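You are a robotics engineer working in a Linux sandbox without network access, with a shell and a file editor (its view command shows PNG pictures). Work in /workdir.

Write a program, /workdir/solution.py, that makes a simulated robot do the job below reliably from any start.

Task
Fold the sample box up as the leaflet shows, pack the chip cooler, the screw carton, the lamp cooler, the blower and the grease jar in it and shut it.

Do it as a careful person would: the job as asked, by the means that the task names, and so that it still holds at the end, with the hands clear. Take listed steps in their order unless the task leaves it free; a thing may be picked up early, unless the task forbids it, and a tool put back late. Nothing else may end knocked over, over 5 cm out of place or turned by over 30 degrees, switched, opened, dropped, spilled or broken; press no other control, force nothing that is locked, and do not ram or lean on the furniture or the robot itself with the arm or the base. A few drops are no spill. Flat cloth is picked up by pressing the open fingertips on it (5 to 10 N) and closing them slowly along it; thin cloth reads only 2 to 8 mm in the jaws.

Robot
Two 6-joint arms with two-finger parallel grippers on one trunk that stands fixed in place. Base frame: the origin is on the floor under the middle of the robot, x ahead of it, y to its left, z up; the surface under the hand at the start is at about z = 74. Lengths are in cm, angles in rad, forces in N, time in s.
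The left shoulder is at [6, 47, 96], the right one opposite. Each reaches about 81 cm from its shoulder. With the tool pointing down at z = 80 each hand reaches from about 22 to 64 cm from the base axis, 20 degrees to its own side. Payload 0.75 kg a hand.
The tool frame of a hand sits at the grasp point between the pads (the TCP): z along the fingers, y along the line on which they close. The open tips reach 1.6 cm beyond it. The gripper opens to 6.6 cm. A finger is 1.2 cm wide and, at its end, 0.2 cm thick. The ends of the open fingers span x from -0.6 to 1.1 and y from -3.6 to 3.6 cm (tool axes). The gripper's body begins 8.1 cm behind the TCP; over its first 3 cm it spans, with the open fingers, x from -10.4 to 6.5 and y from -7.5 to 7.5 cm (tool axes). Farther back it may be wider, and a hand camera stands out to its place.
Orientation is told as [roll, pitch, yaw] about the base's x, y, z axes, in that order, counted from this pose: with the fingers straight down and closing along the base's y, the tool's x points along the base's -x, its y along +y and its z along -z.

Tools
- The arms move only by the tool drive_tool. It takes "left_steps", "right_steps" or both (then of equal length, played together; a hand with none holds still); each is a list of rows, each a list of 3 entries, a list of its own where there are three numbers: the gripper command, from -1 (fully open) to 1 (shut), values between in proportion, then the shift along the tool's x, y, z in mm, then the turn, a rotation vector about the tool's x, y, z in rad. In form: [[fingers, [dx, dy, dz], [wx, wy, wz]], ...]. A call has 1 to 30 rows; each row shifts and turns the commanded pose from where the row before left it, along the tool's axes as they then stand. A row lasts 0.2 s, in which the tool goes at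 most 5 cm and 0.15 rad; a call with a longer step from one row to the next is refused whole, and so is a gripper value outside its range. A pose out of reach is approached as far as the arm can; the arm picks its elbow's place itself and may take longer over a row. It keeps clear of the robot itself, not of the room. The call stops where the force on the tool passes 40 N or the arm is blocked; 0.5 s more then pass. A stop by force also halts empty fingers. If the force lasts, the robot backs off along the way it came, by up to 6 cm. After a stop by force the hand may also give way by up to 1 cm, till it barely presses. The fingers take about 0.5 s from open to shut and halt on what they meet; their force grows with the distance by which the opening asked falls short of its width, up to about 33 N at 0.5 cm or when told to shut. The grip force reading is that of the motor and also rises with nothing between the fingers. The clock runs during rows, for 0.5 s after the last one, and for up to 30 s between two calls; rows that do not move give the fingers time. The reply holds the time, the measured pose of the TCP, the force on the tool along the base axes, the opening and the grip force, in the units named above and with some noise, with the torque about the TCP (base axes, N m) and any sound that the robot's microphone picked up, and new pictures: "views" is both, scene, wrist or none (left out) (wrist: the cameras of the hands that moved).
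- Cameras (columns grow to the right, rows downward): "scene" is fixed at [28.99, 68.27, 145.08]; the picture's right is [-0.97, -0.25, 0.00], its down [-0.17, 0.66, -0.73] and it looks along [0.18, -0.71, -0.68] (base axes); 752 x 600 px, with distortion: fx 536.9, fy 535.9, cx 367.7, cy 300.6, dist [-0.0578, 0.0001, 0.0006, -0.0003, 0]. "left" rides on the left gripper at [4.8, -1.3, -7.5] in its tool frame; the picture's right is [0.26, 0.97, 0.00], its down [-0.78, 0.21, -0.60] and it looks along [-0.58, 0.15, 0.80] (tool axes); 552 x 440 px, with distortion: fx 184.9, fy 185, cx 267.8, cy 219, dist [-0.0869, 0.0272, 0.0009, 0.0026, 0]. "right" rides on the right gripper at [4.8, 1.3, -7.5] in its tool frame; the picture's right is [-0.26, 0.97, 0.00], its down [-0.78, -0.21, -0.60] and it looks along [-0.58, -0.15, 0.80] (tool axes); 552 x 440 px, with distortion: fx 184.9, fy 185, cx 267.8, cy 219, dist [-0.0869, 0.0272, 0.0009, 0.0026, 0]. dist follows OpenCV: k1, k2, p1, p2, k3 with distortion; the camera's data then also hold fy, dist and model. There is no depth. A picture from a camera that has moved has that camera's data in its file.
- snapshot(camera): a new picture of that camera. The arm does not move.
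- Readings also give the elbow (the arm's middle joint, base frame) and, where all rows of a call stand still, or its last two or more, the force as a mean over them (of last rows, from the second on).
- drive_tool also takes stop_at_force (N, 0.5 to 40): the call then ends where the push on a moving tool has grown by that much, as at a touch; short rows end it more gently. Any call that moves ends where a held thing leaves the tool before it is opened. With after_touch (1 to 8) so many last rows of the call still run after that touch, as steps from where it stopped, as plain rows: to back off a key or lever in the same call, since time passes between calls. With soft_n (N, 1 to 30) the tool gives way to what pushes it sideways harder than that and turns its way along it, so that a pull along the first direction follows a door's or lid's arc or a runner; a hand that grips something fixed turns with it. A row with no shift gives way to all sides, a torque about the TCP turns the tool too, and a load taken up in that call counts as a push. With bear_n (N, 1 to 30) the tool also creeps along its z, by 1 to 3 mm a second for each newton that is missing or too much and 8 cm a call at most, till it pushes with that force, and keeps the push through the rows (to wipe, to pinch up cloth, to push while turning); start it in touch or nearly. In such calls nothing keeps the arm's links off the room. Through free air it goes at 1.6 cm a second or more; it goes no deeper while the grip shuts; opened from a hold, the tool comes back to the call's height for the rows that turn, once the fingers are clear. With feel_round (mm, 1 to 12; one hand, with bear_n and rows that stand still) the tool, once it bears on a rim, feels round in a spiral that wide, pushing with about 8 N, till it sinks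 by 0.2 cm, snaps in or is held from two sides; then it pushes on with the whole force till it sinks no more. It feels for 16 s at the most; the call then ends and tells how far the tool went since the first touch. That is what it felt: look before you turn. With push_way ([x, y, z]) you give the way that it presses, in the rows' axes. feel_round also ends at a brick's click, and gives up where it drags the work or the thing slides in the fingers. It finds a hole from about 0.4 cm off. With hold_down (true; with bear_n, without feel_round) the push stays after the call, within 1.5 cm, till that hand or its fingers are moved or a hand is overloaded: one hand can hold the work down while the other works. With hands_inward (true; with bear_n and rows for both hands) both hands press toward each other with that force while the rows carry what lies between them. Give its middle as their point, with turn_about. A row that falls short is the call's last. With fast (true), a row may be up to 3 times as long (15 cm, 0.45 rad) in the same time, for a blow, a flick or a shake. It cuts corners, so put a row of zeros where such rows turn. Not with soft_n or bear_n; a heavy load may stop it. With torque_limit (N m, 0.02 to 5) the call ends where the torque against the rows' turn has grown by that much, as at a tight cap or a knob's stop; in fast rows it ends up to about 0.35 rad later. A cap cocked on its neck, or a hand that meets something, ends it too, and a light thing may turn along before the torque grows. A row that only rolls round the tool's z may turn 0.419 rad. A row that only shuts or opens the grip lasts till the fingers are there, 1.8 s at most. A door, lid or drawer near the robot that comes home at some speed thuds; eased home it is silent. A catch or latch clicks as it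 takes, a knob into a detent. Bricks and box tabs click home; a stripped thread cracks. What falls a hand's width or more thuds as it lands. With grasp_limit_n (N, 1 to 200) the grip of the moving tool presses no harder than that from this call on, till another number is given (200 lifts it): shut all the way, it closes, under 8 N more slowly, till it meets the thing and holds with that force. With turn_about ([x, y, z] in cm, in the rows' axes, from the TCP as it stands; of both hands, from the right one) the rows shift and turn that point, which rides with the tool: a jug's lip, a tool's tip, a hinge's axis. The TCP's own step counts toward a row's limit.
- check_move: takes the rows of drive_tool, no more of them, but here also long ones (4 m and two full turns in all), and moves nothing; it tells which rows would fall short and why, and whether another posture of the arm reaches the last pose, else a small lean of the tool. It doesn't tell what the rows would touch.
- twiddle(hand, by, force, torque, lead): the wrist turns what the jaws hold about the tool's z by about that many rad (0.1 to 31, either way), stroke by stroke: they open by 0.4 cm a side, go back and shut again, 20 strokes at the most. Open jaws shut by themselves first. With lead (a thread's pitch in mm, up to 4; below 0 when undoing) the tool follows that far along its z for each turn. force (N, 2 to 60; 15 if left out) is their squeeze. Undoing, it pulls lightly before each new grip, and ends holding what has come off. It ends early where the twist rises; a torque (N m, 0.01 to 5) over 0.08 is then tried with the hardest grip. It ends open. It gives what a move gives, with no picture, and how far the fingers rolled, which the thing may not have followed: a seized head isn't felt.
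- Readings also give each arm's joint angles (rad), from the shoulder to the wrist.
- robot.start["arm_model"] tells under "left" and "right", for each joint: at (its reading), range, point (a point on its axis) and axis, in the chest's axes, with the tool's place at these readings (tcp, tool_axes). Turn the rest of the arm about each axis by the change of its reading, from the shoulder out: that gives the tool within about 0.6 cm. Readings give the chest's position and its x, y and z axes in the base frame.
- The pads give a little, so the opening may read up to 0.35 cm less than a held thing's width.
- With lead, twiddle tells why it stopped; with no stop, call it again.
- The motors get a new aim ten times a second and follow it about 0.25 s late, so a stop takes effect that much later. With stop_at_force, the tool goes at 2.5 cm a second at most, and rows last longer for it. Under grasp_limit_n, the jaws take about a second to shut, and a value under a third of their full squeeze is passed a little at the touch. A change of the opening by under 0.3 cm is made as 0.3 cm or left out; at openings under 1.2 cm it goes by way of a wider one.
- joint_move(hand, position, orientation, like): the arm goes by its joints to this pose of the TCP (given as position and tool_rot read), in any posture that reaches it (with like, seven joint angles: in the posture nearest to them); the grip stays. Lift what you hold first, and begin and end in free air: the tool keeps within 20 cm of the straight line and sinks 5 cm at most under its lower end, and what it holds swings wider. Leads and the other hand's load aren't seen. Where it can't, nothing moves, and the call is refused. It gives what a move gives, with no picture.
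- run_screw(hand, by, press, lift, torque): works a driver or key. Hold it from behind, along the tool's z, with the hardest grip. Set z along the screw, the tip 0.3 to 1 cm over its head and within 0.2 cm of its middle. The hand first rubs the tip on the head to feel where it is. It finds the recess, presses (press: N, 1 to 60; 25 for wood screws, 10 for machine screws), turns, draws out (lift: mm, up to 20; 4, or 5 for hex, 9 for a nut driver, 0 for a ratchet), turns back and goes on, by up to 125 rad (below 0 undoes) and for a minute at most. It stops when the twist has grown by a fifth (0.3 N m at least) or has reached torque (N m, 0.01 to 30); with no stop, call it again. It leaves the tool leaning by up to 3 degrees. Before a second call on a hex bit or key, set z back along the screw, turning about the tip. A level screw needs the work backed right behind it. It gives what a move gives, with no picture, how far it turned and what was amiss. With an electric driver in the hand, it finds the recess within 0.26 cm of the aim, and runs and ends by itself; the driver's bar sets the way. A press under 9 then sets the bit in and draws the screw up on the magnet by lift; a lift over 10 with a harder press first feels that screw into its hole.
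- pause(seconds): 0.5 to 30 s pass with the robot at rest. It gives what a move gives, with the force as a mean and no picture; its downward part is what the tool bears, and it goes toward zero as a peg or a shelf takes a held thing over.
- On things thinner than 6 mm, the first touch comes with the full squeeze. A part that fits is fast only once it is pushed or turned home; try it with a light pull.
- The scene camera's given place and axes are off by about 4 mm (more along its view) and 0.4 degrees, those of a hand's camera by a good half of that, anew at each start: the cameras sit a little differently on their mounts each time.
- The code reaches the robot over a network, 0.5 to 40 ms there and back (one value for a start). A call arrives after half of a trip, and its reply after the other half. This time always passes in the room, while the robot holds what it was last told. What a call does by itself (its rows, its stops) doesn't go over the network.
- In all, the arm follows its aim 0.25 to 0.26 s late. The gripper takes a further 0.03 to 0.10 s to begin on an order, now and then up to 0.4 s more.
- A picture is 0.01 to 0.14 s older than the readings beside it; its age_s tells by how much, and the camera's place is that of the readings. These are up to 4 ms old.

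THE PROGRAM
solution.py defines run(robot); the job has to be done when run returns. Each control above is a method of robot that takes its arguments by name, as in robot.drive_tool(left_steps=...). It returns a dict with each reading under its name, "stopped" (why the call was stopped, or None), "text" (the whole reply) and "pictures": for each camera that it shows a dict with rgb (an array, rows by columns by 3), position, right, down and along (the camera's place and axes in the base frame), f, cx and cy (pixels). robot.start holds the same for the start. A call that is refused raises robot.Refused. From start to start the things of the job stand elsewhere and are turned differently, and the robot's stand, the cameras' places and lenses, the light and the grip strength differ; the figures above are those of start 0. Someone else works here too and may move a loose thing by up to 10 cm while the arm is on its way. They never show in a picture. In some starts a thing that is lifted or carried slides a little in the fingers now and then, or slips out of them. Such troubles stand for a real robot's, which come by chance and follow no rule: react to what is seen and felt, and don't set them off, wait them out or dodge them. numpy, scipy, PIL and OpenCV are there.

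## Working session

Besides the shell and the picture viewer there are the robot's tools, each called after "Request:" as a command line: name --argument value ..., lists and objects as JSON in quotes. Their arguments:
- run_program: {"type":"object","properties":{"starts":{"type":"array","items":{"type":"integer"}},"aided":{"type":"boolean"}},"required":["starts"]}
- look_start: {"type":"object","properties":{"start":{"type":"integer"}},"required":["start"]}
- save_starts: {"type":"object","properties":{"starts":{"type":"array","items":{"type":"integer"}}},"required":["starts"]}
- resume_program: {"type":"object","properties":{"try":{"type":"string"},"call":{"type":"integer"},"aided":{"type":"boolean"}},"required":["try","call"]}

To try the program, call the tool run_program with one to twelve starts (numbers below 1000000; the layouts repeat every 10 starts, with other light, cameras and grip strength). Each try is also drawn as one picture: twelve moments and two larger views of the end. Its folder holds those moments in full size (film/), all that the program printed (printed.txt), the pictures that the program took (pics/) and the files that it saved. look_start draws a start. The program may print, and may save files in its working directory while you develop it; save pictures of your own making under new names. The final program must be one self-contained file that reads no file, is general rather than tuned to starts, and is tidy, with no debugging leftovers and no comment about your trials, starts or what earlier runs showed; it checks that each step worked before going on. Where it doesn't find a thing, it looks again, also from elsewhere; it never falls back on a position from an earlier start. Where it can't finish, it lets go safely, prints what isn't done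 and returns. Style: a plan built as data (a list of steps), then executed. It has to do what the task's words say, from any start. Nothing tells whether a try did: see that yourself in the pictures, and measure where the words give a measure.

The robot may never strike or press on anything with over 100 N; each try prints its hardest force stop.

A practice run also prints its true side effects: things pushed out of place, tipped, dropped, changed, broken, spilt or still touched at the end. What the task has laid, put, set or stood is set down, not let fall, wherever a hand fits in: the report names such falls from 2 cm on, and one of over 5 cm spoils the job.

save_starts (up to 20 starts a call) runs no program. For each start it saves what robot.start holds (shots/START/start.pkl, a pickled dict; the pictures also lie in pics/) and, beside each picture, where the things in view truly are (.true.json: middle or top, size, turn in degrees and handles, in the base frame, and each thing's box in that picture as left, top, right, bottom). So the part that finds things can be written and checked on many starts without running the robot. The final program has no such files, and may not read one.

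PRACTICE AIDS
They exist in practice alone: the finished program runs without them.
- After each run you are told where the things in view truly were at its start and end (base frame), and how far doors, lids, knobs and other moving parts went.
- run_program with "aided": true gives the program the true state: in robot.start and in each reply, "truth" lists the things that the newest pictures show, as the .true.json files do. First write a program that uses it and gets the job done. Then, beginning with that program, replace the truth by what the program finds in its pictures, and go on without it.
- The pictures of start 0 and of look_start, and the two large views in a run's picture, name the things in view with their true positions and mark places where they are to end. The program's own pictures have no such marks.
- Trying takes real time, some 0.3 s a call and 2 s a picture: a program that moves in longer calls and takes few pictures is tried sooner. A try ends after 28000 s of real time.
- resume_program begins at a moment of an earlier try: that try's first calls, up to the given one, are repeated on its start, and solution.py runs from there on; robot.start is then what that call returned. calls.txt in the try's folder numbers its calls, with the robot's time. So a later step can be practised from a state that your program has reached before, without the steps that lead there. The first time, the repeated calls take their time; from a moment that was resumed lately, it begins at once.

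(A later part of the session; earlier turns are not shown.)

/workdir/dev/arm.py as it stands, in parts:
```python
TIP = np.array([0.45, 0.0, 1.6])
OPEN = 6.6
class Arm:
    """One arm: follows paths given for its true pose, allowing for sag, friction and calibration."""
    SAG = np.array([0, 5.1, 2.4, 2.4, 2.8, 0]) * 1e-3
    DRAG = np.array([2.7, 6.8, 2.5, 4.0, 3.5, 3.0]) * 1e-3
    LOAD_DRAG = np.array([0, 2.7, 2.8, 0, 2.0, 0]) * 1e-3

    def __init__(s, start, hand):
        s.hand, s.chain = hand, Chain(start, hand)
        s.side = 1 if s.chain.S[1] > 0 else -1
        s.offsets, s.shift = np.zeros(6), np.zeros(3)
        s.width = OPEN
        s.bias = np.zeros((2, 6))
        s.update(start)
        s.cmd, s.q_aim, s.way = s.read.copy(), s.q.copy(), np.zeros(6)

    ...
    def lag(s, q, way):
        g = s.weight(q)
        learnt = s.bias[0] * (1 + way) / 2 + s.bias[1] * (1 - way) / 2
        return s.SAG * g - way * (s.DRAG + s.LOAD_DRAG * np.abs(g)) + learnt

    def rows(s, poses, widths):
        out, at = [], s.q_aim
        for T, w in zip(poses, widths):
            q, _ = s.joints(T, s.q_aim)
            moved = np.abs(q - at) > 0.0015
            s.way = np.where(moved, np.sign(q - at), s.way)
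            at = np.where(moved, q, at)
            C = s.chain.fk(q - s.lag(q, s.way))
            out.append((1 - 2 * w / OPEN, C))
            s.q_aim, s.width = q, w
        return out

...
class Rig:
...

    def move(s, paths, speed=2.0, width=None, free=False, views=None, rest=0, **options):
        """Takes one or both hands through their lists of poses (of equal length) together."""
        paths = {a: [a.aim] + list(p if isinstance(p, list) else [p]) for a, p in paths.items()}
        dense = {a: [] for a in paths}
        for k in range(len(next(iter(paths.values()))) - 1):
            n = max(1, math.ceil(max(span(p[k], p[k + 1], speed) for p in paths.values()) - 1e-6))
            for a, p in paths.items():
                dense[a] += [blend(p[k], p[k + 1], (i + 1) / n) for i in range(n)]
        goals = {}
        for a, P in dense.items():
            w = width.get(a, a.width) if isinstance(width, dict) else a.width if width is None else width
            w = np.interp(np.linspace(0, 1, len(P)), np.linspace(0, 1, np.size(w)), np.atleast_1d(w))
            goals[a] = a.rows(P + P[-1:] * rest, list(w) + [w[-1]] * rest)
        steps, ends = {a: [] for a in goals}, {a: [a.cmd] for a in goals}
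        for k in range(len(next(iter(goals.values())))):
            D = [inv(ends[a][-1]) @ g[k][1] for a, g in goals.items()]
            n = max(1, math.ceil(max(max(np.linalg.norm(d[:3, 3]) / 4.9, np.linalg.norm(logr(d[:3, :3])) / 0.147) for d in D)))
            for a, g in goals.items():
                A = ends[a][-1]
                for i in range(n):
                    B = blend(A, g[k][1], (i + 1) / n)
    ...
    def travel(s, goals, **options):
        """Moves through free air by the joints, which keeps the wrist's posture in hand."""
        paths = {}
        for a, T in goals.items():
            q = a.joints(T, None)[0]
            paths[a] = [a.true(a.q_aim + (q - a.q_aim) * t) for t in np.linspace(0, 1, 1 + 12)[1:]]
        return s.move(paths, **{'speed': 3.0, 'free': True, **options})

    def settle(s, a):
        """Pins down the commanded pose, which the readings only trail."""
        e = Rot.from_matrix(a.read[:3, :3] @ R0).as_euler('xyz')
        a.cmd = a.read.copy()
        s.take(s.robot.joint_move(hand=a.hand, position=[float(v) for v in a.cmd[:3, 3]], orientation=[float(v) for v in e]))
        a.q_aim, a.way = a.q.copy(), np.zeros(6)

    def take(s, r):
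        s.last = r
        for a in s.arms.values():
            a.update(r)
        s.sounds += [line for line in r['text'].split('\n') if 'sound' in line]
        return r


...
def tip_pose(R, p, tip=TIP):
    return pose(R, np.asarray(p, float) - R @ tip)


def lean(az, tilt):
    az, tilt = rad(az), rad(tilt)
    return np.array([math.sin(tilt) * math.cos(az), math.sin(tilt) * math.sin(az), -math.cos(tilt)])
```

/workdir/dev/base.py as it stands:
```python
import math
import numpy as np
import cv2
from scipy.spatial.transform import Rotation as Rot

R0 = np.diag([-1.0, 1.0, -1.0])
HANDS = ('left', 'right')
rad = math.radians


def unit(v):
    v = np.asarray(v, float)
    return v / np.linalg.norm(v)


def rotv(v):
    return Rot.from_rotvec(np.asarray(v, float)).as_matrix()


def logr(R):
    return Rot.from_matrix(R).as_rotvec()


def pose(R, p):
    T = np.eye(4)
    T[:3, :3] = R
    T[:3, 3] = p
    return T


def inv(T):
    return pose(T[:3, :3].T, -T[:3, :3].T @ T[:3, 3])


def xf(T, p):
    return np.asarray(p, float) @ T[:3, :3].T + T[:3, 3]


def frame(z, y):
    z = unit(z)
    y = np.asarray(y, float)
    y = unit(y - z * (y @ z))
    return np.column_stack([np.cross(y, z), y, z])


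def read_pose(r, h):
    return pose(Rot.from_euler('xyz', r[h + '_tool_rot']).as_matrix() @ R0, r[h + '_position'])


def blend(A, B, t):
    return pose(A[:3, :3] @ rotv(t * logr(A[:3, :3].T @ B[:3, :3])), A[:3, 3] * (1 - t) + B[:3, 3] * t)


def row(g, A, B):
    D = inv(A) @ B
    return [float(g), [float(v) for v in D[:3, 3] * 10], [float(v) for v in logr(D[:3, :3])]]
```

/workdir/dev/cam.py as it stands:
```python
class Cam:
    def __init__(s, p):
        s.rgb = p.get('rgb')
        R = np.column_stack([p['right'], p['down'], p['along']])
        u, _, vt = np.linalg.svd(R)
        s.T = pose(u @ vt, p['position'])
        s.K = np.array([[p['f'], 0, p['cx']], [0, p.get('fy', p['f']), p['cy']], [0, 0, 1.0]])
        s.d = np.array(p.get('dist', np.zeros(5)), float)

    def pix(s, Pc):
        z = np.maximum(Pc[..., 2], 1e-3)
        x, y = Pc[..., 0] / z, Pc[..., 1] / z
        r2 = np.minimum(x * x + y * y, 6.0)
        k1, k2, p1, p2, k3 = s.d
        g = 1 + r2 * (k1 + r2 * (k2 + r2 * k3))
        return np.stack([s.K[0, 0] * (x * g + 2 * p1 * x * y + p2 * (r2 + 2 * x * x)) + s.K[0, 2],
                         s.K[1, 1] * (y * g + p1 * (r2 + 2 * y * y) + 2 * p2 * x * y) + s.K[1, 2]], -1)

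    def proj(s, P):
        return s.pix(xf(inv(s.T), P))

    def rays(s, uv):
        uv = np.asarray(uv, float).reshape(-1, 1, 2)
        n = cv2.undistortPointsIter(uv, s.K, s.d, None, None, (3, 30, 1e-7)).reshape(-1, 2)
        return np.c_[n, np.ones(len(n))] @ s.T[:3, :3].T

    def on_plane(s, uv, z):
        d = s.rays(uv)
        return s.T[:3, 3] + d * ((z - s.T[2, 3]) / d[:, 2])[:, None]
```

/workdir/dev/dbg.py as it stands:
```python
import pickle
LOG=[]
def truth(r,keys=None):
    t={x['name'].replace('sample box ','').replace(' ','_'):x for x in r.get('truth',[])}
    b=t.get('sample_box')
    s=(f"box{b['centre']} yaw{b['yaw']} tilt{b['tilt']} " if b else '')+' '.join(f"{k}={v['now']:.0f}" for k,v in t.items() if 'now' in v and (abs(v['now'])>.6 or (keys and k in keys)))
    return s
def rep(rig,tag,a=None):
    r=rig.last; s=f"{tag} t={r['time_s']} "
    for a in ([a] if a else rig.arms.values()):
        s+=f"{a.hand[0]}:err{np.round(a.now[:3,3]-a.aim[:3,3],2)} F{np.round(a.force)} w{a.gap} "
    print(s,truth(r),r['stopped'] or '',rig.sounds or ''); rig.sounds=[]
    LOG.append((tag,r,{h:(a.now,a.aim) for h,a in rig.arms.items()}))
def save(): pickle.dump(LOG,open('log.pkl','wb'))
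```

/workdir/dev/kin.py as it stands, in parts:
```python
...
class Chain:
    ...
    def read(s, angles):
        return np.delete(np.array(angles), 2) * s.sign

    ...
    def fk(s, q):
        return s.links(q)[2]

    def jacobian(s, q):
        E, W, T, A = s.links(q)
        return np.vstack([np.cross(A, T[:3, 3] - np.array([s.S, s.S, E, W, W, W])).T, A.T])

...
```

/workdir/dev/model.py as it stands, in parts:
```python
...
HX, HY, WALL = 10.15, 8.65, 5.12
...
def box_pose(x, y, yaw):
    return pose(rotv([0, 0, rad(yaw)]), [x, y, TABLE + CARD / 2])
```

```bash
cd /workdir/dev && python3 - <<'E'
s=open('arm.py').read()
s=s.replace('''    LOAD_DRAG =''','''    STIFF = np.array([45.0, 250, 220, 10, 37, 10])
    LOAD_DRAG =''')
s=s.replace("        s.width = OPEN\n","        s.width, s.push = OPEN, np.zeros(3)\n")
s=s.replace("def rows(s, poses, widths):","def rows(s, poses, widths, pushes):").replace("for T, w in zip(poses, widths):","for T, w, F in zip(poses, widths, pushes):")
s=s.replace("            C = s.chain.fk(q - s.lag(q, s.way))","            C = s.chain.fk(q - s.lag(q, s.way) + s.give(q, F))")
s=s.replace("s.q_aim, s.width = q, w","s.q_aim, s.width, s.push = q, w, F")
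s=s.replace('''    def rows(s''','''    def give(s, q, F):
        """How far the joints give under a force at the fingertips."""
        J = s.chain.jacobian(q)
        return (J[:3].T @ F + J[3:].T @ np.cross(s.chain.fk(q)[:3, :3] @ TIP, F)) / 100 / s.STIFF

    def rows(s''')
s=s.replace("width=None, free=False","width=None, push=None, free=False")
s=s.replace("            goals[a] = a.rows(P + P[-1:] * rest, list(w) + [w[-1]] * rest)","""            F = np.linspace(a.push, (push or {}).get(a, a.push), len(P) + 1)[1:]
            goals[a] = a.rows(P + P[-1:] * rest, list(w) + [w[-1]] * rest, list(F) + [F[-1]] * rest)""")
open('arm.py','w').write(s)
E
cat > e4.py <<'E'
def run(robot):
    rig=Rig(robot); L,R=rig.left,rig.right
    rig.settle(L); rig.settle(R)
    L.shift=np.array([.3,.55,-.3]); R.shift=np.array([.55,-.25,-.3])
    B=box_pose(41.3,3.5,4); Rb=B[:3,:3]
    def P(a,p,z,y,tip=TIP):
        w=xf(B,p); return tip_pose(Rb@frame(z,y),w,tip)
    hold=lambda z,y=1:P(R,[0,y,z],lean(60,35),[-1,.57,0])
    zf=lean(-90,25); g=lambda x,z:P(L,[x,1.5,z],zf,[1,0,-.3],np.array([.9,3.3,1.6]))
    rig.travel({L:g(16.5,12),R:hold(12)},width={L:OPEN,R:0})
    rig.move({R:hold(1.5)},free=True)
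    rig.move({R:hold(0)},speed=.5); rig.move({R:hold(0)},push={R:[0,0,-15]}); rep(rig,'hold',R)
    rig.move({L:g(16.2,1.5)},free=True); rep(rig,'over',L)
    rig.move({L:g(16.2,-.3)},speed=.4); rep(rig,'down',L)
    rig.move({L:g(15.2,-.3)},speed=.4); rep(rig,'touch',L)
    for f in (3,6,9,12):
        rig.move({L:g(15.2,-.3),R:hold(0)},speed=.4,push={L:[-f,0,-f*.2],R:[f*.5,0,-15]},rest=2,views='both'); rep(rig,f'push{f}')
    for x,z in [(15.2,0),(15.2,.3),(15.2,.6),(15.1,1.0),(14.9,1.6)]:
        rig.move({L:g(x,z)},speed=.4,views='both'); rep(rig,f'z{z}',L)
    def arc(a,r=4.0): return g(HX+r*np.cos(rad(a))+.15*np.sin(rad(a)),r*np.sin(rad(a))-.15*np.cos(rad(a)))
    rig.move({L:arc(30),R:hold(0)},speed=.4,push={L:[0,0,0],R:[0,0,-15]},views='both'); rep(rig,f'in',L)
    last=30
    for a in (45,90,120):
        rig.move({L:[arc(b) for b in np.arange(last,a+1,5)]},speed=.6,views='both'); rep(rig,f'a{a}',L)
        last=max(10,a-70)
        rig.move({L:[arc(b) for b in np.arange(a,last-1,-10)]},speed=.8,views='both'); rep(rig,f'rel',L)
    for i in range(2):
        rig.take(robot.pause(seconds=15)); rep(rig,'wait',L)
    save()
E
cat base.py kin.py cam.py model.py arm.py dbg.py e4.py > ../solution.py
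```

```text
(no output)
```

Request:
run_program --starts '[0]' --aided true

```text
start 0: the program ran to its end; ended at 73 s after 27 calls; force stops 1, the hardest at 40 N; side effects: sample box is still touched; picture: runs/011_start0/film.png
truly, at the start (base frame, cm): sample box middle [41.3, 3.5, 74.1], turned 4.0 degrees; chip cooler middle [34.8, -24.4, 75.2], turned -83.0 degrees; sample box inside top [41.3, 3.7, 74.3], turned 4.0 degrees; screw carton middle [39.9, -33.1, 75.1], turned -101.0 degrees; lamp cooler middle [47.6, -24.3, 75.2], turned -84.0 degrees; blower middle [55.8, -20.5, 75.0], turned -103.0 degrees; grease jar middle [53.2, -37.1, 75.4], turned -64.0 degrees; sample box left side middle [28.6, 2.6, 74.1], turned to 0.0 degrees (shut 90.0, open 0.0); sample box front wall middle [42.1, -7.7, 74.1], turned to -0.0 degrees (shut 90.0, open 0.0); sample box left front ear middle [29.4, -8.6, 74.1], turned to -0.0 degrees (shut 90.0, open 0.0); sample box back wall middle [40.6, 14.7, 74.1], turned to -0.0 degrees (shut 90.0, open 0.0); sample box left back ear middle [27.9, 13.8, 74.1], turned to 0.0 degrees (shut 90.0, open 0.0); sample box wall top middle [42.3, -10.6, 74.1], turned to -0.0 degrees (shut 90.0, open 0.0); sample box inner wall middle [42.5, -13.4, 74.1], turned to -0.0 degrees (shut 90.0, open 0.0); sample box right side middle [54.0, 4.4, 74.1], turned to 0.0 degrees (shut 90.0, open 0.0); sample box right front ear middle [54.8, -6.9, 74.1], turned to -0.0 degrees (shut 90.0, open 0.0)
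truly, at the end (base frame, cm): sample box middle [39.0, 2.7, 74.1], turned 2.0 degrees; chip cooler middle [34.8, -24.4, 75.2], turned -83.0 degrees; sample box inside top [39.0, 2.9, 74.3], turned 2.0 degrees; screw carton middle [39.9, -33.1, 75.1], turned -101.0 degrees; lamp cooler middle [47.6, -24.3, 75.2], turned -84.0 degrees; blower middle [55.8, -20.5, 75.0], turned -103.0 degrees; grease jar middle [53.2, -37.1, 75.4], turned -64.0 degrees; sample box right side middle [51.7, 3.1, 74.2], turned to 1.2 degrees (shut 90.0, open 0.0); sample box back wall middle [38.6, 13.9, 74.2], turned to 0.0 degrees (shut 90.0, open 0.0); sample box right back ear middle [51.3, 14.3, 74.2], turned to 0.0 degrees (shut 90.0, open 0.0); sample box front wall middle [39.3, -8.5, 74.2], turned to 0.1 degrees (shut 90.0, open 0.0); sample box right front ear middle [52.0, -8.1, 74.2], turned to -0.1 degrees (shut 90.0, open 0.0); sample box left side middle [26.3, 2.3, 74.2], turned to 0.3 degrees (shut 90.0, open 0.0); sample box wall top middle [39.4, -11.4, 74.2], turned to -0.1 degrees (shut 90.0, open 0.0); sample box inner wall middle [39.5, -14.2, 74.2], turned to -0.1 degrees (shut 90.0, open 0.0); sample box left back ear middle [25.9, 13.5, 74.2], turned to 0.1 degrees (shut 90.0, open 0.0)
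truly, parts that move: sample box left side turns from 90 (shut) to 0 (open) degrees: 0 at the start, 0 to 0.3 on the way, 0.3 at the end; sample box front wall turns from 90 (shut) to 0 (open) degrees: -0 at the start, -0 to 0.1 on the way, 0.1 at the end; sample box left front ear turns from 90 (shut) to 0 (open) degrees: -0 at the start, -0 to 0.1 on the way, 0.1 at the end; sample box back wall turns from 90 (shut) to 0 (open) degrees: -0 at the start, -0 to -0 on the way, 0 at the end; sample box left back ear turns from 90 (shut) to 0 (open) degrees: 0 at the start, 0 to 0.1 on the way, 0.1 at the end; sample box wall top turns from 90 (shut) to 0 (open) degrees: -0 at the start, -0.1 to -0 on the way, -0.1 at the end; sample box inner wall turns from 90 (shut) to 0 (open) degrees: -0 at the start, -0.1 to -0 on the way, -0.1 at the end; sample box right side turns from 90 (shut) to 0 (open) degrees: 0 at the start, 0 to 5.1 on the way, 1.2 at the end
.] w6.6  box[41.3, 3.5, 74.1] yaw4.0 tilt0   
down t=14.1 l:err[ 0.06 -0.07  0.32] F[-11.   8.   4.] w6.6  box[41.3, 3.5, 74.1] yaw4.0 tilt0   
touch t=15.3 l:err[0.4  0.1  0.22] F[ 25. -17.  -6.] w6.6  box[41.3, 3.5, 74.1] yaw4.0 tilt0   
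push3 t=16.4 l:err[0.3  0.13 0.46] F[12.  0. -7.] w6.6 r:err[-0.01  0.2   0.31] F[ 2. 10. 19.] w0.0  box[41.3, 3.5, 74.1] yaw4.0 tilt0 right_side=3  
push6 t=17.6 l:err[0.28 0.09 0.64] F[31. -4. -6.] w6.6 r:err[-0.04  0.14  0.3 ] F[-3. 10. 19.] w0.0  box[41.3, 3.5, 74.1] yaw4.0 tilt0 right_side=5  
push9 t=18.7 l:err[-0.94 -0.69  0.67] F[27.  1. -6.] w6.6 r:err[ 0.62 -0.44  0.3 ] F[-8.  4. 19.] w0.0  box[40.0, 3.1, 74.1] yaw3.0 tilt0 right_side=4  
push12 t=19.7 l:err[0. 0. 0.] F[-15.  11.   2.] w6.6 r:err[0. 0. 0.] F[-9. -6. 13.] w0.0  box[39.1, 2.8, 74.1] yaw2.0 tilt0 right_side=1 stopped in row 2 (left hand): the force on the tool passed its limit at 40 N (the readings are from after the stop); the commanded pose is now the measured one 
z0 t=21.4 l:err[-4.54 -3.96  0.63] F[2. 8. 3.] w6.48  box[39.0, 2.8, 74.1] yaw2.0 tilt0 right_side=1  
z0.3 t=22.3 l:err[-5.24 -4.43  0.69] F[ 27. -18.  -9.] w6.52  box[39.0, 2.8, 74.2] yaw2.0 tilt0 right_side=1  
z0.6 t=23.1 l:err[-5.3 -4.4  0.4] F[ 16.  -8. -11.] w6.52  box[39.0, 2.8, 74.2] yaw2.0 tilt0 right_side=1  
z1.0 t=24.0 l:err[-5.48 -4.17 -0.  ] F[ 27. -19. -11.] w6.48  box[39.0, 2.8, 74.2] yaw2.0 tilt0 right_side=1  
z1.6 t=24.9 l:err[-5.49 -4.01 -0.49] F[ 30. -19. -12.] w6.48  box[39.0, 2.8, 74.2] yaw2.0 tilt0 right_side=1  
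in t=26.5 l:err[ 0.5  -0.68  1.55] F[10. -9. -6.] w6.6  box[39.1, 2.7, 74.1] yaw2.0 tilt0 right_side=1  
a45 t=28.0 l:err[ 0.69 -0.26  1.65] F[ 18. -12.  -5.] w6.6  box[39.1, 2.7, 74.1] yaw2.0 tilt0 right_side=1  
rel t=29.4 l:err[ 0.84 -0.42  1.81] F[-19.  13.   3.] w6.6  box[39.1, 2.7, 74.1] yaw2.0 tilt0 right_side=1  
a90 t=33.3 l:err[1.52 0.71 1.18] F[ 24. -10.  -7.] w6.6  box[39.1, 2.7, 74.1] yaw2.0 tilt0 right_side=1  
rel t=35.5 l:err[ 0.85 -0.15  1.65] F[-19.  14.   2.] w6.6  box[39.1, 2.7, 74.1] yaw2.0 tilt0 right_side=1  
a120 t=40.2 l:err[2.36 1.25 1.4 ] F[24. -6. -6.] w6.6  box[39.0, 2.7, 74.1] yaw2.0 tilt0 right_side=1  
rel t=42.4 l:err[ 0.78 -0.13  1.61] F[-19.  13.   2.] w6.6  box[39.0, 2.7, 74.1] yaw2.0 tilt0 right_side=1  
wait t=57.9 l:err[ 1.   -0.11  1.6 ] F[-6.  5.  2.] w6.6  box[39.0, 2.7, 74.1] yaw2.0 tilt0 right_side=1  
wait t=73.4 l:err[ 1.02 -0.06  1.43] F[-3.  2.  3.] w6.6  box[39.0, 2.7, 74.1] yaw2.0 tilt0 right_side=1
```

```bash
cd /workdir/dev && cat > e6.py <<'E'
def run(robot):
    rig=Rig(robot); L,R=rig.left,rig.right
    rig.settle(L); rig.settle(R)
    L.shift=np.array([.3,.55,-.3]); R.shift=np.array([.55,-.25,-.3])
    B=box_pose(41.3,3.5,4); Rb=B[:3,:3]
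    def P(a,p,z,y,tip=TIP):
        w=xf(B,p); return tip_pose(Rb@frame(z,y),w,tip)
    hold=lambda z,y=-1:P(L,[0,y,z],lean(-70,30),[1,.36,0])
    zf=lean(90,42); g=lambda y,z:P(R,[0,y,z],zf,[0,1,0],np.array([.45,-3.4,1.6]))
    rig.travel({R:g(-20.5,12),L:hold(12)},width={R:OPEN,L:0})
    rig.move({L:hold(1.5)},free=True)
    rig.move({L:hold(0)},speed=.5); rig.move({L:hold(0)},push={L:[0,0,-12]}); rep(rig,'hold',L)
    rig.move({R:g(-20.5,1.5)},free=True); rep(rig,'over',R); print(L.q,R.q)
    for z in (.6,.3,0,-.3):
        rig.move({R:g(-20.5,z)},speed=.4); rep(rig,'down',R)
    for y in (-19.5,-18.7,-17.9,-17,-16):
        rig.move({R:g(y,-.3)},speed=.4,views='both'); rep(rig,f'y{y}',R)
    for y,z in [(-16,.1),(-16,.5),(-15.5,1)]:
        rig.move({R:g(y,z)},speed=.4,views='both'); rep(rig,f'z{z}',R)
    save()
E
cat base.py kin.py cam.py model.py arm.py dbg.py e6.py > ../solution.py
```

```text
(no output)
```

Request:
run_program --starts '[0]' --aided true

```text
start 0: the program ran to its end; ended at 22 s after 19 calls; force stops 0; side effects: sample box is still touched; picture: runs/012_start0/film.png
truly, at the start (base frame, cm): sample box middle [41.3, 3.5, 74.1], turned 4.0 degrees; chip cooler middle [34.8, -24.4, 75.2], turned -83.0 degrees; sample box inside top [41.3, 3.7, 74.3], turned 4.0 degrees; screw carton middle [39.9, -33.1, 75.1], turned -101.0 degrees; lamp cooler middle [47.6, -24.3, 75.2], turned -84.0 degrees; blower middle [55.8, -20.5, 75.0], turned -103.0 degrees; grease jar middle [53.2, -37.1, 75.4], turned -64.0 degrees; sample box left side middle [28.6, 2.6, 74.1], turned to 0.0 degrees (shut 90.0, open 0.0); sample box front wall middle [42.1, -7.7, 74.1], turned to -0.0 degrees (shut 90.0, open 0.0); sample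 box left front ear middle [29.4, -8.6, 74.1], turned to -0.0 degrees (shut 90.0, open 0.0); sample box back wall middle [40.6, 14.7, 74.1], turned to -0.0 degrees (shut 90.0, open 0.0); sample box left back ear middle [27.9, 13.8, 74.1], turned to 0.0 degrees (shut 90.0, open 0.0); sample box wall top middle [42.3, -10.6, 74.1], turned to -0.0 degrees (shut 90.0, open 0.0); sample box inner wall middle [42.5, -13.4, 74.1], turned to -0.0 degrees (shut 90.0, open 0.0); sample box right side middle [54.0, 4.4, 74.1], turned to 0.0 degrees (shut 90.0, open 0.0); sample box right front ear middle [54.8, -6.9, 74.1], turned to -0.0 degrees (shut 90.0, open 0.0)
truly, at the end (base frame, cm): sample box middle [41.4, 3.5, 74.1], turned 4.0 degrees; chip cooler middle [34.8, -24.4, 75.2], turned -83.0 degrees; sample box inside top [41.3, 3.6, 74.3], turned 4.0 degrees; screw carton middle [39.9, -33.1, 75.1], turned -101.0 degrees; lamp cooler middle [47.6, -24.3, 75.2], turned -84.0 degrees; blower middle [55.8, -20.5, 75.0], turned -103.0 degrees; grease jar middle [53.2, -37.1, 75.4], turned -64.0 degrees; sample box wall top middle [42.3, -10.6, 74.2], turned to -0.0 degrees (shut 90.0, open 0.0); sample box front wall middle [42.1, -7.7, 74.2], turned to 0.0 degrees (shut 90.0, open 0.0); sample box inner wall middle [42.5, -13.4, 74.2], turned to 0.0 degrees (shut 90.0, open 0.0); sample box back wall middle [40.6, 14.7, 74.1], turned to 0.0 degrees (shut 90.0, open 0.0); sample box left side middle [28.7, 2.6, 74.2], turned to 0.0 degrees (shut 90.0, open 0.0); sample box right side middle [54.0, 4.4, 74.2], turned to 0.0 degrees (shut 90.0, open 0.0); sample box right front ear middle [54.8, -6.9, 74.2], turned to 0.0 degrees (shut 90.0, open 0.0); sample box left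 front ear middle [29.5, -8.6, 74.2], turned to 0.0 degrees (shut 90.0, open 0.0); sample box left back ear middle [27.9, 13.7, 74.2], turned to 0.0 degrees (shut 90.0, open 0.0)
truly, parts that move: sample box left side turns from 90 (shut) to 0 (open) degrees: 0 at the start, 0 to 0 on the way, 0 at the end; sample box front wall turns from 90 (shut) to 0 (open) degrees: -0 at the start, -0 to -0 on the way, 0 at the end; sample box left front ear turns from 90 (shut) to 0 (open) degrees: -0 at the start, -0 to -0 on the way, 0 at the end; sample box back wall turns from 90 (shut) to 0 (open) degrees: -0 at the start, -0 to -0 on the way, 0 at the end; sample box left back ear turns from 90 (shut) to 0 (open) degrees: 0 at the start, 0 to 0 on the way, 0 at the end; sample box wall top turns from 90 (shut) to 0 (open) degrees: -0 at the start, -0 to -0 on the way, -0 at the end; sample box inner wall turns from 90 (shut) to 0 (open) degrees: -0 at the start, -0 to -0 on the way, 0 at the end; sample box right side turns from 90 (shut) to 0 (open) degrees: 0 at the start, 0 to 0 on the way, 0 at the end
hold t=8.9 l:err[ 0.24 -0.17  0.5 ] F[ 5. -5. 14.] w0.0  box[41.4, 3.5, 74.1] yaw4.0 tilt0   
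over t=10.7 r:err[-0.12  0.13  0.11] F[-11.  -6.   5.] w6.6  box[41.4, 3.5, 74.1] yaw4.0 tilt0   
[-0.85742272  0.75268895  1.54903231 -0.41160285  0.35500437  0.66680271] [ 0.46055952  0.61601859  1.81223337  1.12340367  0.7598835  -0.48831886]
down t=12.0 r:err[0.03 0.17 0.01] F[-7. -5.  4.] w6.6  box[41.4, 3.5, 74.1] yaw4.0 tilt0   
down t=12.7 r:err[-0.02  0.11  0.01] F[-8. -5.  5.] w6.6  box[41.4, 3.5, 74.1] yaw4.0 tilt0   
down t=13.4 r:err[-0.02  0.09 -0.03] F[-10.  -6.   6.] w6.6  box[41.4, 3.5, 74.1] yaw4.0 tilt0   
down t=14.1 r:err[-0.03  0.11 -0.01] F[-8. -6.  6.] w6.6  box[41.4, 3.5, 74.1] yaw4.0 tilt0   
y-19.5 t=15.2 r:err[-0.02 -0.05 -0.01] F[-10.  -6.   5.] w6.6  box[41.4, 3.5, 74.1] yaw4.0 tilt0   
y-18.7 t=16.2 r:err[ 0.01 -0.1   0.05] F[-10.  -8.   6.] w6.6  box[41.4, 3.5, 74.1] yaw4.0 tilt0   
y-17.9 t=17.1 r:err[ 0.16 -0.21  0.05] F[-9. -9.  8.] w6.6  box[41.4, 3.5, 74.1] yaw4.0 tilt0   
y-17 t=18.2 r:err[ 0.17 -0.27  0.05] F[-10.  -9.   7.] w6.6  box[41.4, 3.5, 74.1] yaw4.0 tilt0   
y-16 t=19.4 r:err[ 0.21 -0.3   0.07] F[-10.  -8.   8.] w6.6  box[41.4, 3.5, 74.1] yaw4.0 tilt0   
z0.1 t=20.1 r:err[-0.07 -0.05  0.02] F[-2. -1. -7.] w6.6  box[41.4, 3.5, 74.1] yaw4.0 tilt0   
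z0.5 t=20.8 r:err[-0.   -0.01  0.1 ] F[ 0. -1. -8.] w6.6  box[41.4, 3.5, 74.1] yaw4.0 tilt0   
z1 t=21.8 r:err[-0.06 -0.08  0.11] F[-2. -2. -7.] w6.6  box[41.4, 3.5, 74.1] yaw4.0 tilt0
```

```bash
cd /workdir; ls; ls dev runs; cat dev/base.py dev/kin.py dev/cam.py dev/model.py
```

```text
dev
pics
runs
shots
solution.py
start0
dev:
an2.py
an3.py
an4.py
an5.py
an6.py
arm.py
base.py
cam.py
dbg.py
e1.py
e2.py
e3.py
e4.py
e5.py
e6.py
kin.py
model.py
mont.py
rect.py
refine.py
top.py

runs:
002_start0
003_start0
004_start0
005_start0
006_start0
007_start0
008_start0
009_start0
010_start0
011_start0
012_start0
import math
import numpy as np
import cv2
from scipy.spatial.transform import Rotation as Rot

R0 = np.diag([-1.0, 1.0, -1.0])
HANDS = ('left', 'right')
rad = math.radians


def unit(v):
    v = np.asarray(v, float)
    return v / np.linalg.norm(v)


def rotv(v):
    return Rot.from_rotvec(np.asarray(v, float)).as_matrix()


def logr(R):
    return Rot.from_matrix(R).as_rotvec()


def pose(R, p):
    T = np.eye(4)
    T[:3, :3] = R
    T[:3, 3] = p
    return T


def inv(T):
    return pose(T[:3, :3].T, -T[:3, :3].T @ T[:3, 3])


def xf(T, p):
    return np.asarray(p, float) @ T[:3, :3].T + T[:3, 3]


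def frame(z, y):
    z = unit(z)
    y = np.asarray(y, float)
    y = unit(y - z * (y @ z))
    return np.column_stack([np.cross(y, z), y, z])


def read_pose(r, h):
    return pose(Rot.from_euler('xyz', r[h + '_tool_rot']).as_matrix() @ R0, r[h + '_position'])


def blend(A, B, t):
    return pose(A[:3, :3] @ rotv(t * logr(A[:3, :3].T @ B[:3, :3])), A[:3, 3] * (1 - t) + B[:3, 3] * t)


def row(g, A, B):
    D = inv(A) @ B
    return [float(g), [float(v) for v in D[:3, 3] * 10], [float(v) for v in logr(D[:3, :3])]]
def rz(a):
    c, s = math.cos(a), math.sin(a)
    return np.array([[c, -s, 0], [s, c, 0], [0, 0, 1.0]])


def ry(a):
    c, s = math.cos(a), math.sin(a)
    return np.array([[c, 0, s], [0, 1.0, 0], [-s, 0, c]])


def wrap(a):
    return (a + math.pi) % (2 * math.pi) - math.pi


class Chain:
    """Kinematics of one arm: waist, shoulder, elbow, forearm roll, wrist pitch, wrist roll."""
    CRANK = 0.196

    def __init__(s, start, hand):
        m = start['arm_model'][hand]
        P = np.array(m['point'])
        s.S = P[1] + [0, 0, round(start['chest position'][2], 1)]
        s.L = [np.linalg.norm(P[3] - P[1]), np.linalg.norm(P[5] - P[3]), np.linalg.norm(np.array(m['tcp']) - P[5])]
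        k = math.copysign(1, m['axis'][0][2])
        s.sign = np.array([k, 1, 1, k, 1, k])
        s.range = np.sort(np.delete(np.array(m['range']), 2, 0) * s.sign[:, None], 1)

    def read(s, angles):
        return np.delete(np.array(angles), 2) * s.sign

    def links(s, q):
        Z = rz(q[0])
        E = s.S + Z @ ry(q[1] + s.CRANK)[:, 2] * s.L[0]
        F = Z @ ry(q[1] + q[2])
        W = E + F[:, 2] * s.L[1]
        G = F @ rz(q[3])
        R = G @ ry(q[4]) @ rz(q[5])
        return E, W, pose(R, W + R[:, 2] * s.L[2]), np.array([[0, 0, 1], Z[:, 1], Z[:, 1], F[:, 2], G[:, 1], R[:, 2]])

    def fk(s, q):
        return s.links(q)[2]

    def jacobian(s, q):
        E, W, T, A = s.links(q)
        return np.vstack([np.cross(A, T[:3, 3] - np.array([s.S, s.S, E, W, W, W])).T, A.T])

    def ik(s, T, near=None):
        """Joint angles for a tool pose, and by how much (cm) it lies beyond the arm's reach."""
        w = T[:3, 3] - T[:3, 2] * s.L[2] - s.S
        az, r, d = math.atan2(w[1], w[0]), math.hypot(w[0], w[1]), np.linalg.norm(w)
        over = d - (s.L[0] + s.L[1])
        d = min(d, s.L[0] + s.L[1] - 1e-3)
        a = math.atan2(r, w[2])
        a1 = a - math.acos(np.clip((s.L[0] ** 2 + d * d - s.L[1] ** 2) / (2 * s.L[0] * d), -1, 1))
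        a2 = a + math.acos(np.clip((s.L[1] ** 2 + d * d - s.L[0] ** 2) / (2 * s.L[1] * d), -1, 1))
        M = (rz(az) @ ry(a2)).T @ T[:3, :3]
        p, r1, r2 = math.acos(np.clip(M[2, 2], -1, 1)), math.atan2(M[1, 2], M[0, 2]), math.atan2(M[2, 1], -M[2, 0])
        q = np.array([az, a1 - s.CRANK, a2 - a1 + s.CRANK, r1, p, r2])
        if near is not None:
            alt = q * [1, 1, 1, 1, -1, 1] + [0, 0, 0, math.pi, 0, math.pi]
            both = [near + wrap(c - near) for c in (q, alt)]
            q = min(both, key=lambda c: np.abs(c - near).sum())
        return q, over
class Cam:
    def __init__(s, p):
        s.rgb = p.get('rgb')
        R = np.column_stack([p['right'], p['down'], p['along']])
        u, _, vt = np.linalg.svd(R)
        s.T = pose(u @ vt, p['position'])
        s.K = np.array([[p['f'], 0, p['cx']], [0, p.get('fy', p['f']), p['cy']], [0, 0, 1.0]])
        s.d = np.array(p.get('dist', np.zeros(5)), float)

    def pix(s, Pc):
        z = np.maximum(Pc[..., 2], 1e-3)
        x, y = Pc[..., 0] / z, Pc[..., 1] / z
        r2 = np.minimum(x * x + y * y, 6.0)
        k1, k2, p1, p2, k3 = s.d
        g = 1 + r2 * (k1 + r2 * (k2 + r2 * k3))
        return np.stack([s.K[0, 0] * (x * g + 2 * p1 * x * y + p2 * (r2 + 2 * x * x)) + s.K[0, 2],
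                         s.K[1, 1] * (y * g + p1 * (r2 + 2 * y * y) + 2 * p2 * x * y) + s.K[1, 2]], -1)

    def proj(s, P):
        return s.pix(xf(inv(s.T), P))

    def rays(s, uv):
        uv = np.asarray(uv, float).reshape(-1, 1, 2)
        n = cv2.undistortPointsIter(uv, s.K, s.d, None, None, (3, 30, 1e-7)).reshape(-1, 2)
        return np.c_[n, np.ones(len(n))] @ s.T[:3, :3].T

    def on_plane(s, uv, z):
        d = s.rays(uv)
        return s.T[:3, 3] + d * ((z - s.T[2, 3]) / d[:, 2])[:, None]
TABLE = 74.0
CARD = 0.28
HX, HY, WALL = 10.15, 8.65, 5.12


def mirrored(pts):
    return [(-x, y) for x, y in pts]


def whole(pts):
    return pts + mirrored(pts)[::-1]


SIDE = [(HX, -8.33), (15.27, -8.33), (15.27, 8.33), (HX, 8.33)]
EAR = [(10.45, 8.33), (15.08, 8.33), (15.08, 12.4), (14.2, 14.2), (10.45, 14.2)]
FRONT_EAR = [(10.45, -8.33), (15.08, -8.33), (15.08, -12.5), (14.2, -14.35), (10.45, -14.35)]
WING = [(9.65, 14.35), (10.9, 14.7), (12.2, 15.8), (13.97, 19.0), (13.97, 27.7), (9.65, 29.48)]
# name: (parent, a point on the crease, the way the panel runs from it, outline on the flat blank)
PANELS = {
    'base': (None, None, None, whole([(HX, -HY), (HX, HY)])),
    'near': ('base', (-HX, 0), (-1, 0), mirrored(SIDE)),
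    'far': ('base', (HX, 0), (1, 0), SIDE),
    'near_front': ('near', (0, -8.33), (0, -1), mirrored(FRONT_EAR)),
    'far_front': ('far', (0, -8.33), (0, -1), FRONT_EAR),
    'near_back': ('near', (0, 8.33), (0, 1), mirrored(EAR)),
    'far_back': ('far', (0, 8.33), (0, 1), EAR),
    'front': ('base', (0, -HY), (0, -1), whole([(10.22, -13.77), (10.22, -HY)])),
    'rim': ('front', (0, -13.77), (0, -1), whole([(9.9, -14.44), (9.9, -13.77)])),
    'inner': ('rim', (0, -14.44), (0, -1), whole([(9.75, -19.42), (9.75, -14.44)])),
    'back': ('base', (0, HY), (0, 1), whole([(HX, HY), (HX, 13.77)])),
    'lid': ('back', (0, 13.77), (0, 1), whole([(9.65, 13.77), (9.65, 30.05)])),
    'near_wing': ('lid', (-9.65, 0), (-1, 0), mirrored(WING)),
    'far_wing': ('lid', (9.65, 0), (1, 0), WING),
    'tuck': ('lid', (0, 30.05), (0, 1), whole([(9.15, 30.05), (8.0, 34.35)])),
}
NAMES = list(PANELS)
IX = {n: i for i, n in enumerate(NAMES)}
SLOT = [(3.8, -8.2), (7.4, -8.2), (7.4, -7.78), (3.8, -7.78)]


def outline(name):
    P = np.array(PANELS[name][3], float)
    Q = np.roll(P, -1, 0)
    return P if np.sum(P[:, 0] * Q[:, 1] - P[:, 1] * Q[:, 0]) > 0 else P[::-1]


OUTLINES = [outline(n) for n in NAMES]


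def panel_frames(B, q):
    """Where each panel's flat coordinates lie, for base pose B and crease angles q (degrees)."""
    F = [B]
    for i, n in enumerate(NAMES[1:], 1):
        parent, p, d, _ = PANELS[n]
        a = rad(q[i])
        c, s = math.cos(a), math.sin(a)
        u, w = np.array([d[0], d[1], 0.0]), np.array([0, 0, 1.0])
        R = np.eye(3) + (c - 1) * (np.outer(u, u) + np.outer(w, w)) + s * (np.outer(w, u) - np.outer(u, w))
        p = np.array([p[0], p[1], 0.0])
        F.append(F[IX[parent]] @ pose(R, p - R @ p))
    return np.array(F)


def edge_samples(gap=0.6):
    """Points on the cut edges (kind 0) and creases (kind 1): panel, x, y, outward x, y, kind."""
    out = []
    for i, P in enumerate(OUTLINES):
        for a, b in zip(P, np.roll(P, -1, 0)):
            L = np.linalg.norm(b - a)
            t = (b - a) / L
            n = np.array([t[1], -t[0]])
            k = max(1, int(L / gap))
            for f in (np.arange(k) + 0.5) / k:
                p = a + f * (b - a)
                other = [j for j, Q in enumerate(OUTLINES) if j != i and within(Q, (p + 0.03 * n)[None])[0]]
                if NAMES[i] == 'inner' and n[1] < -0.9 and 3.95 < abs(p[0]) < 7.3:
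                    p = p + 0.3 * n
                out.append([i, *p, *n, other[0] if other else -1])
    for sx in (1, -1):
        for x in np.arange(4.05, 7.2, 0.5):
            out += [[0, sx * x, SLOT[0][1], 0, 1, -1], [0, sx * x, SLOT[2][1], 0, -1, -1]]
        out += [[0, sx * SLOT[0][0], -7.97, sx, 0, -1], [0, sx * SLOT[1][0], -7.97, -sx, 0, -1]]
    return np.array(out)


def within(P, pts, margin=0.0):
    E = np.roll(P, -1, 0) - P
    N = np.c_[E[:, 1], -E[:, 0]] / np.linalg.norm(E, axis=1)[:, None]
    return np.all(pts @ N.T - np.sum(N * P, 1) < margin, axis=1)


EDGES = edge_samples()


def box_pose(x, y, yaw):
    return pose(rotv([0, 0, rad(yaw)]), [x, y, TABLE + CARD / 2])
```

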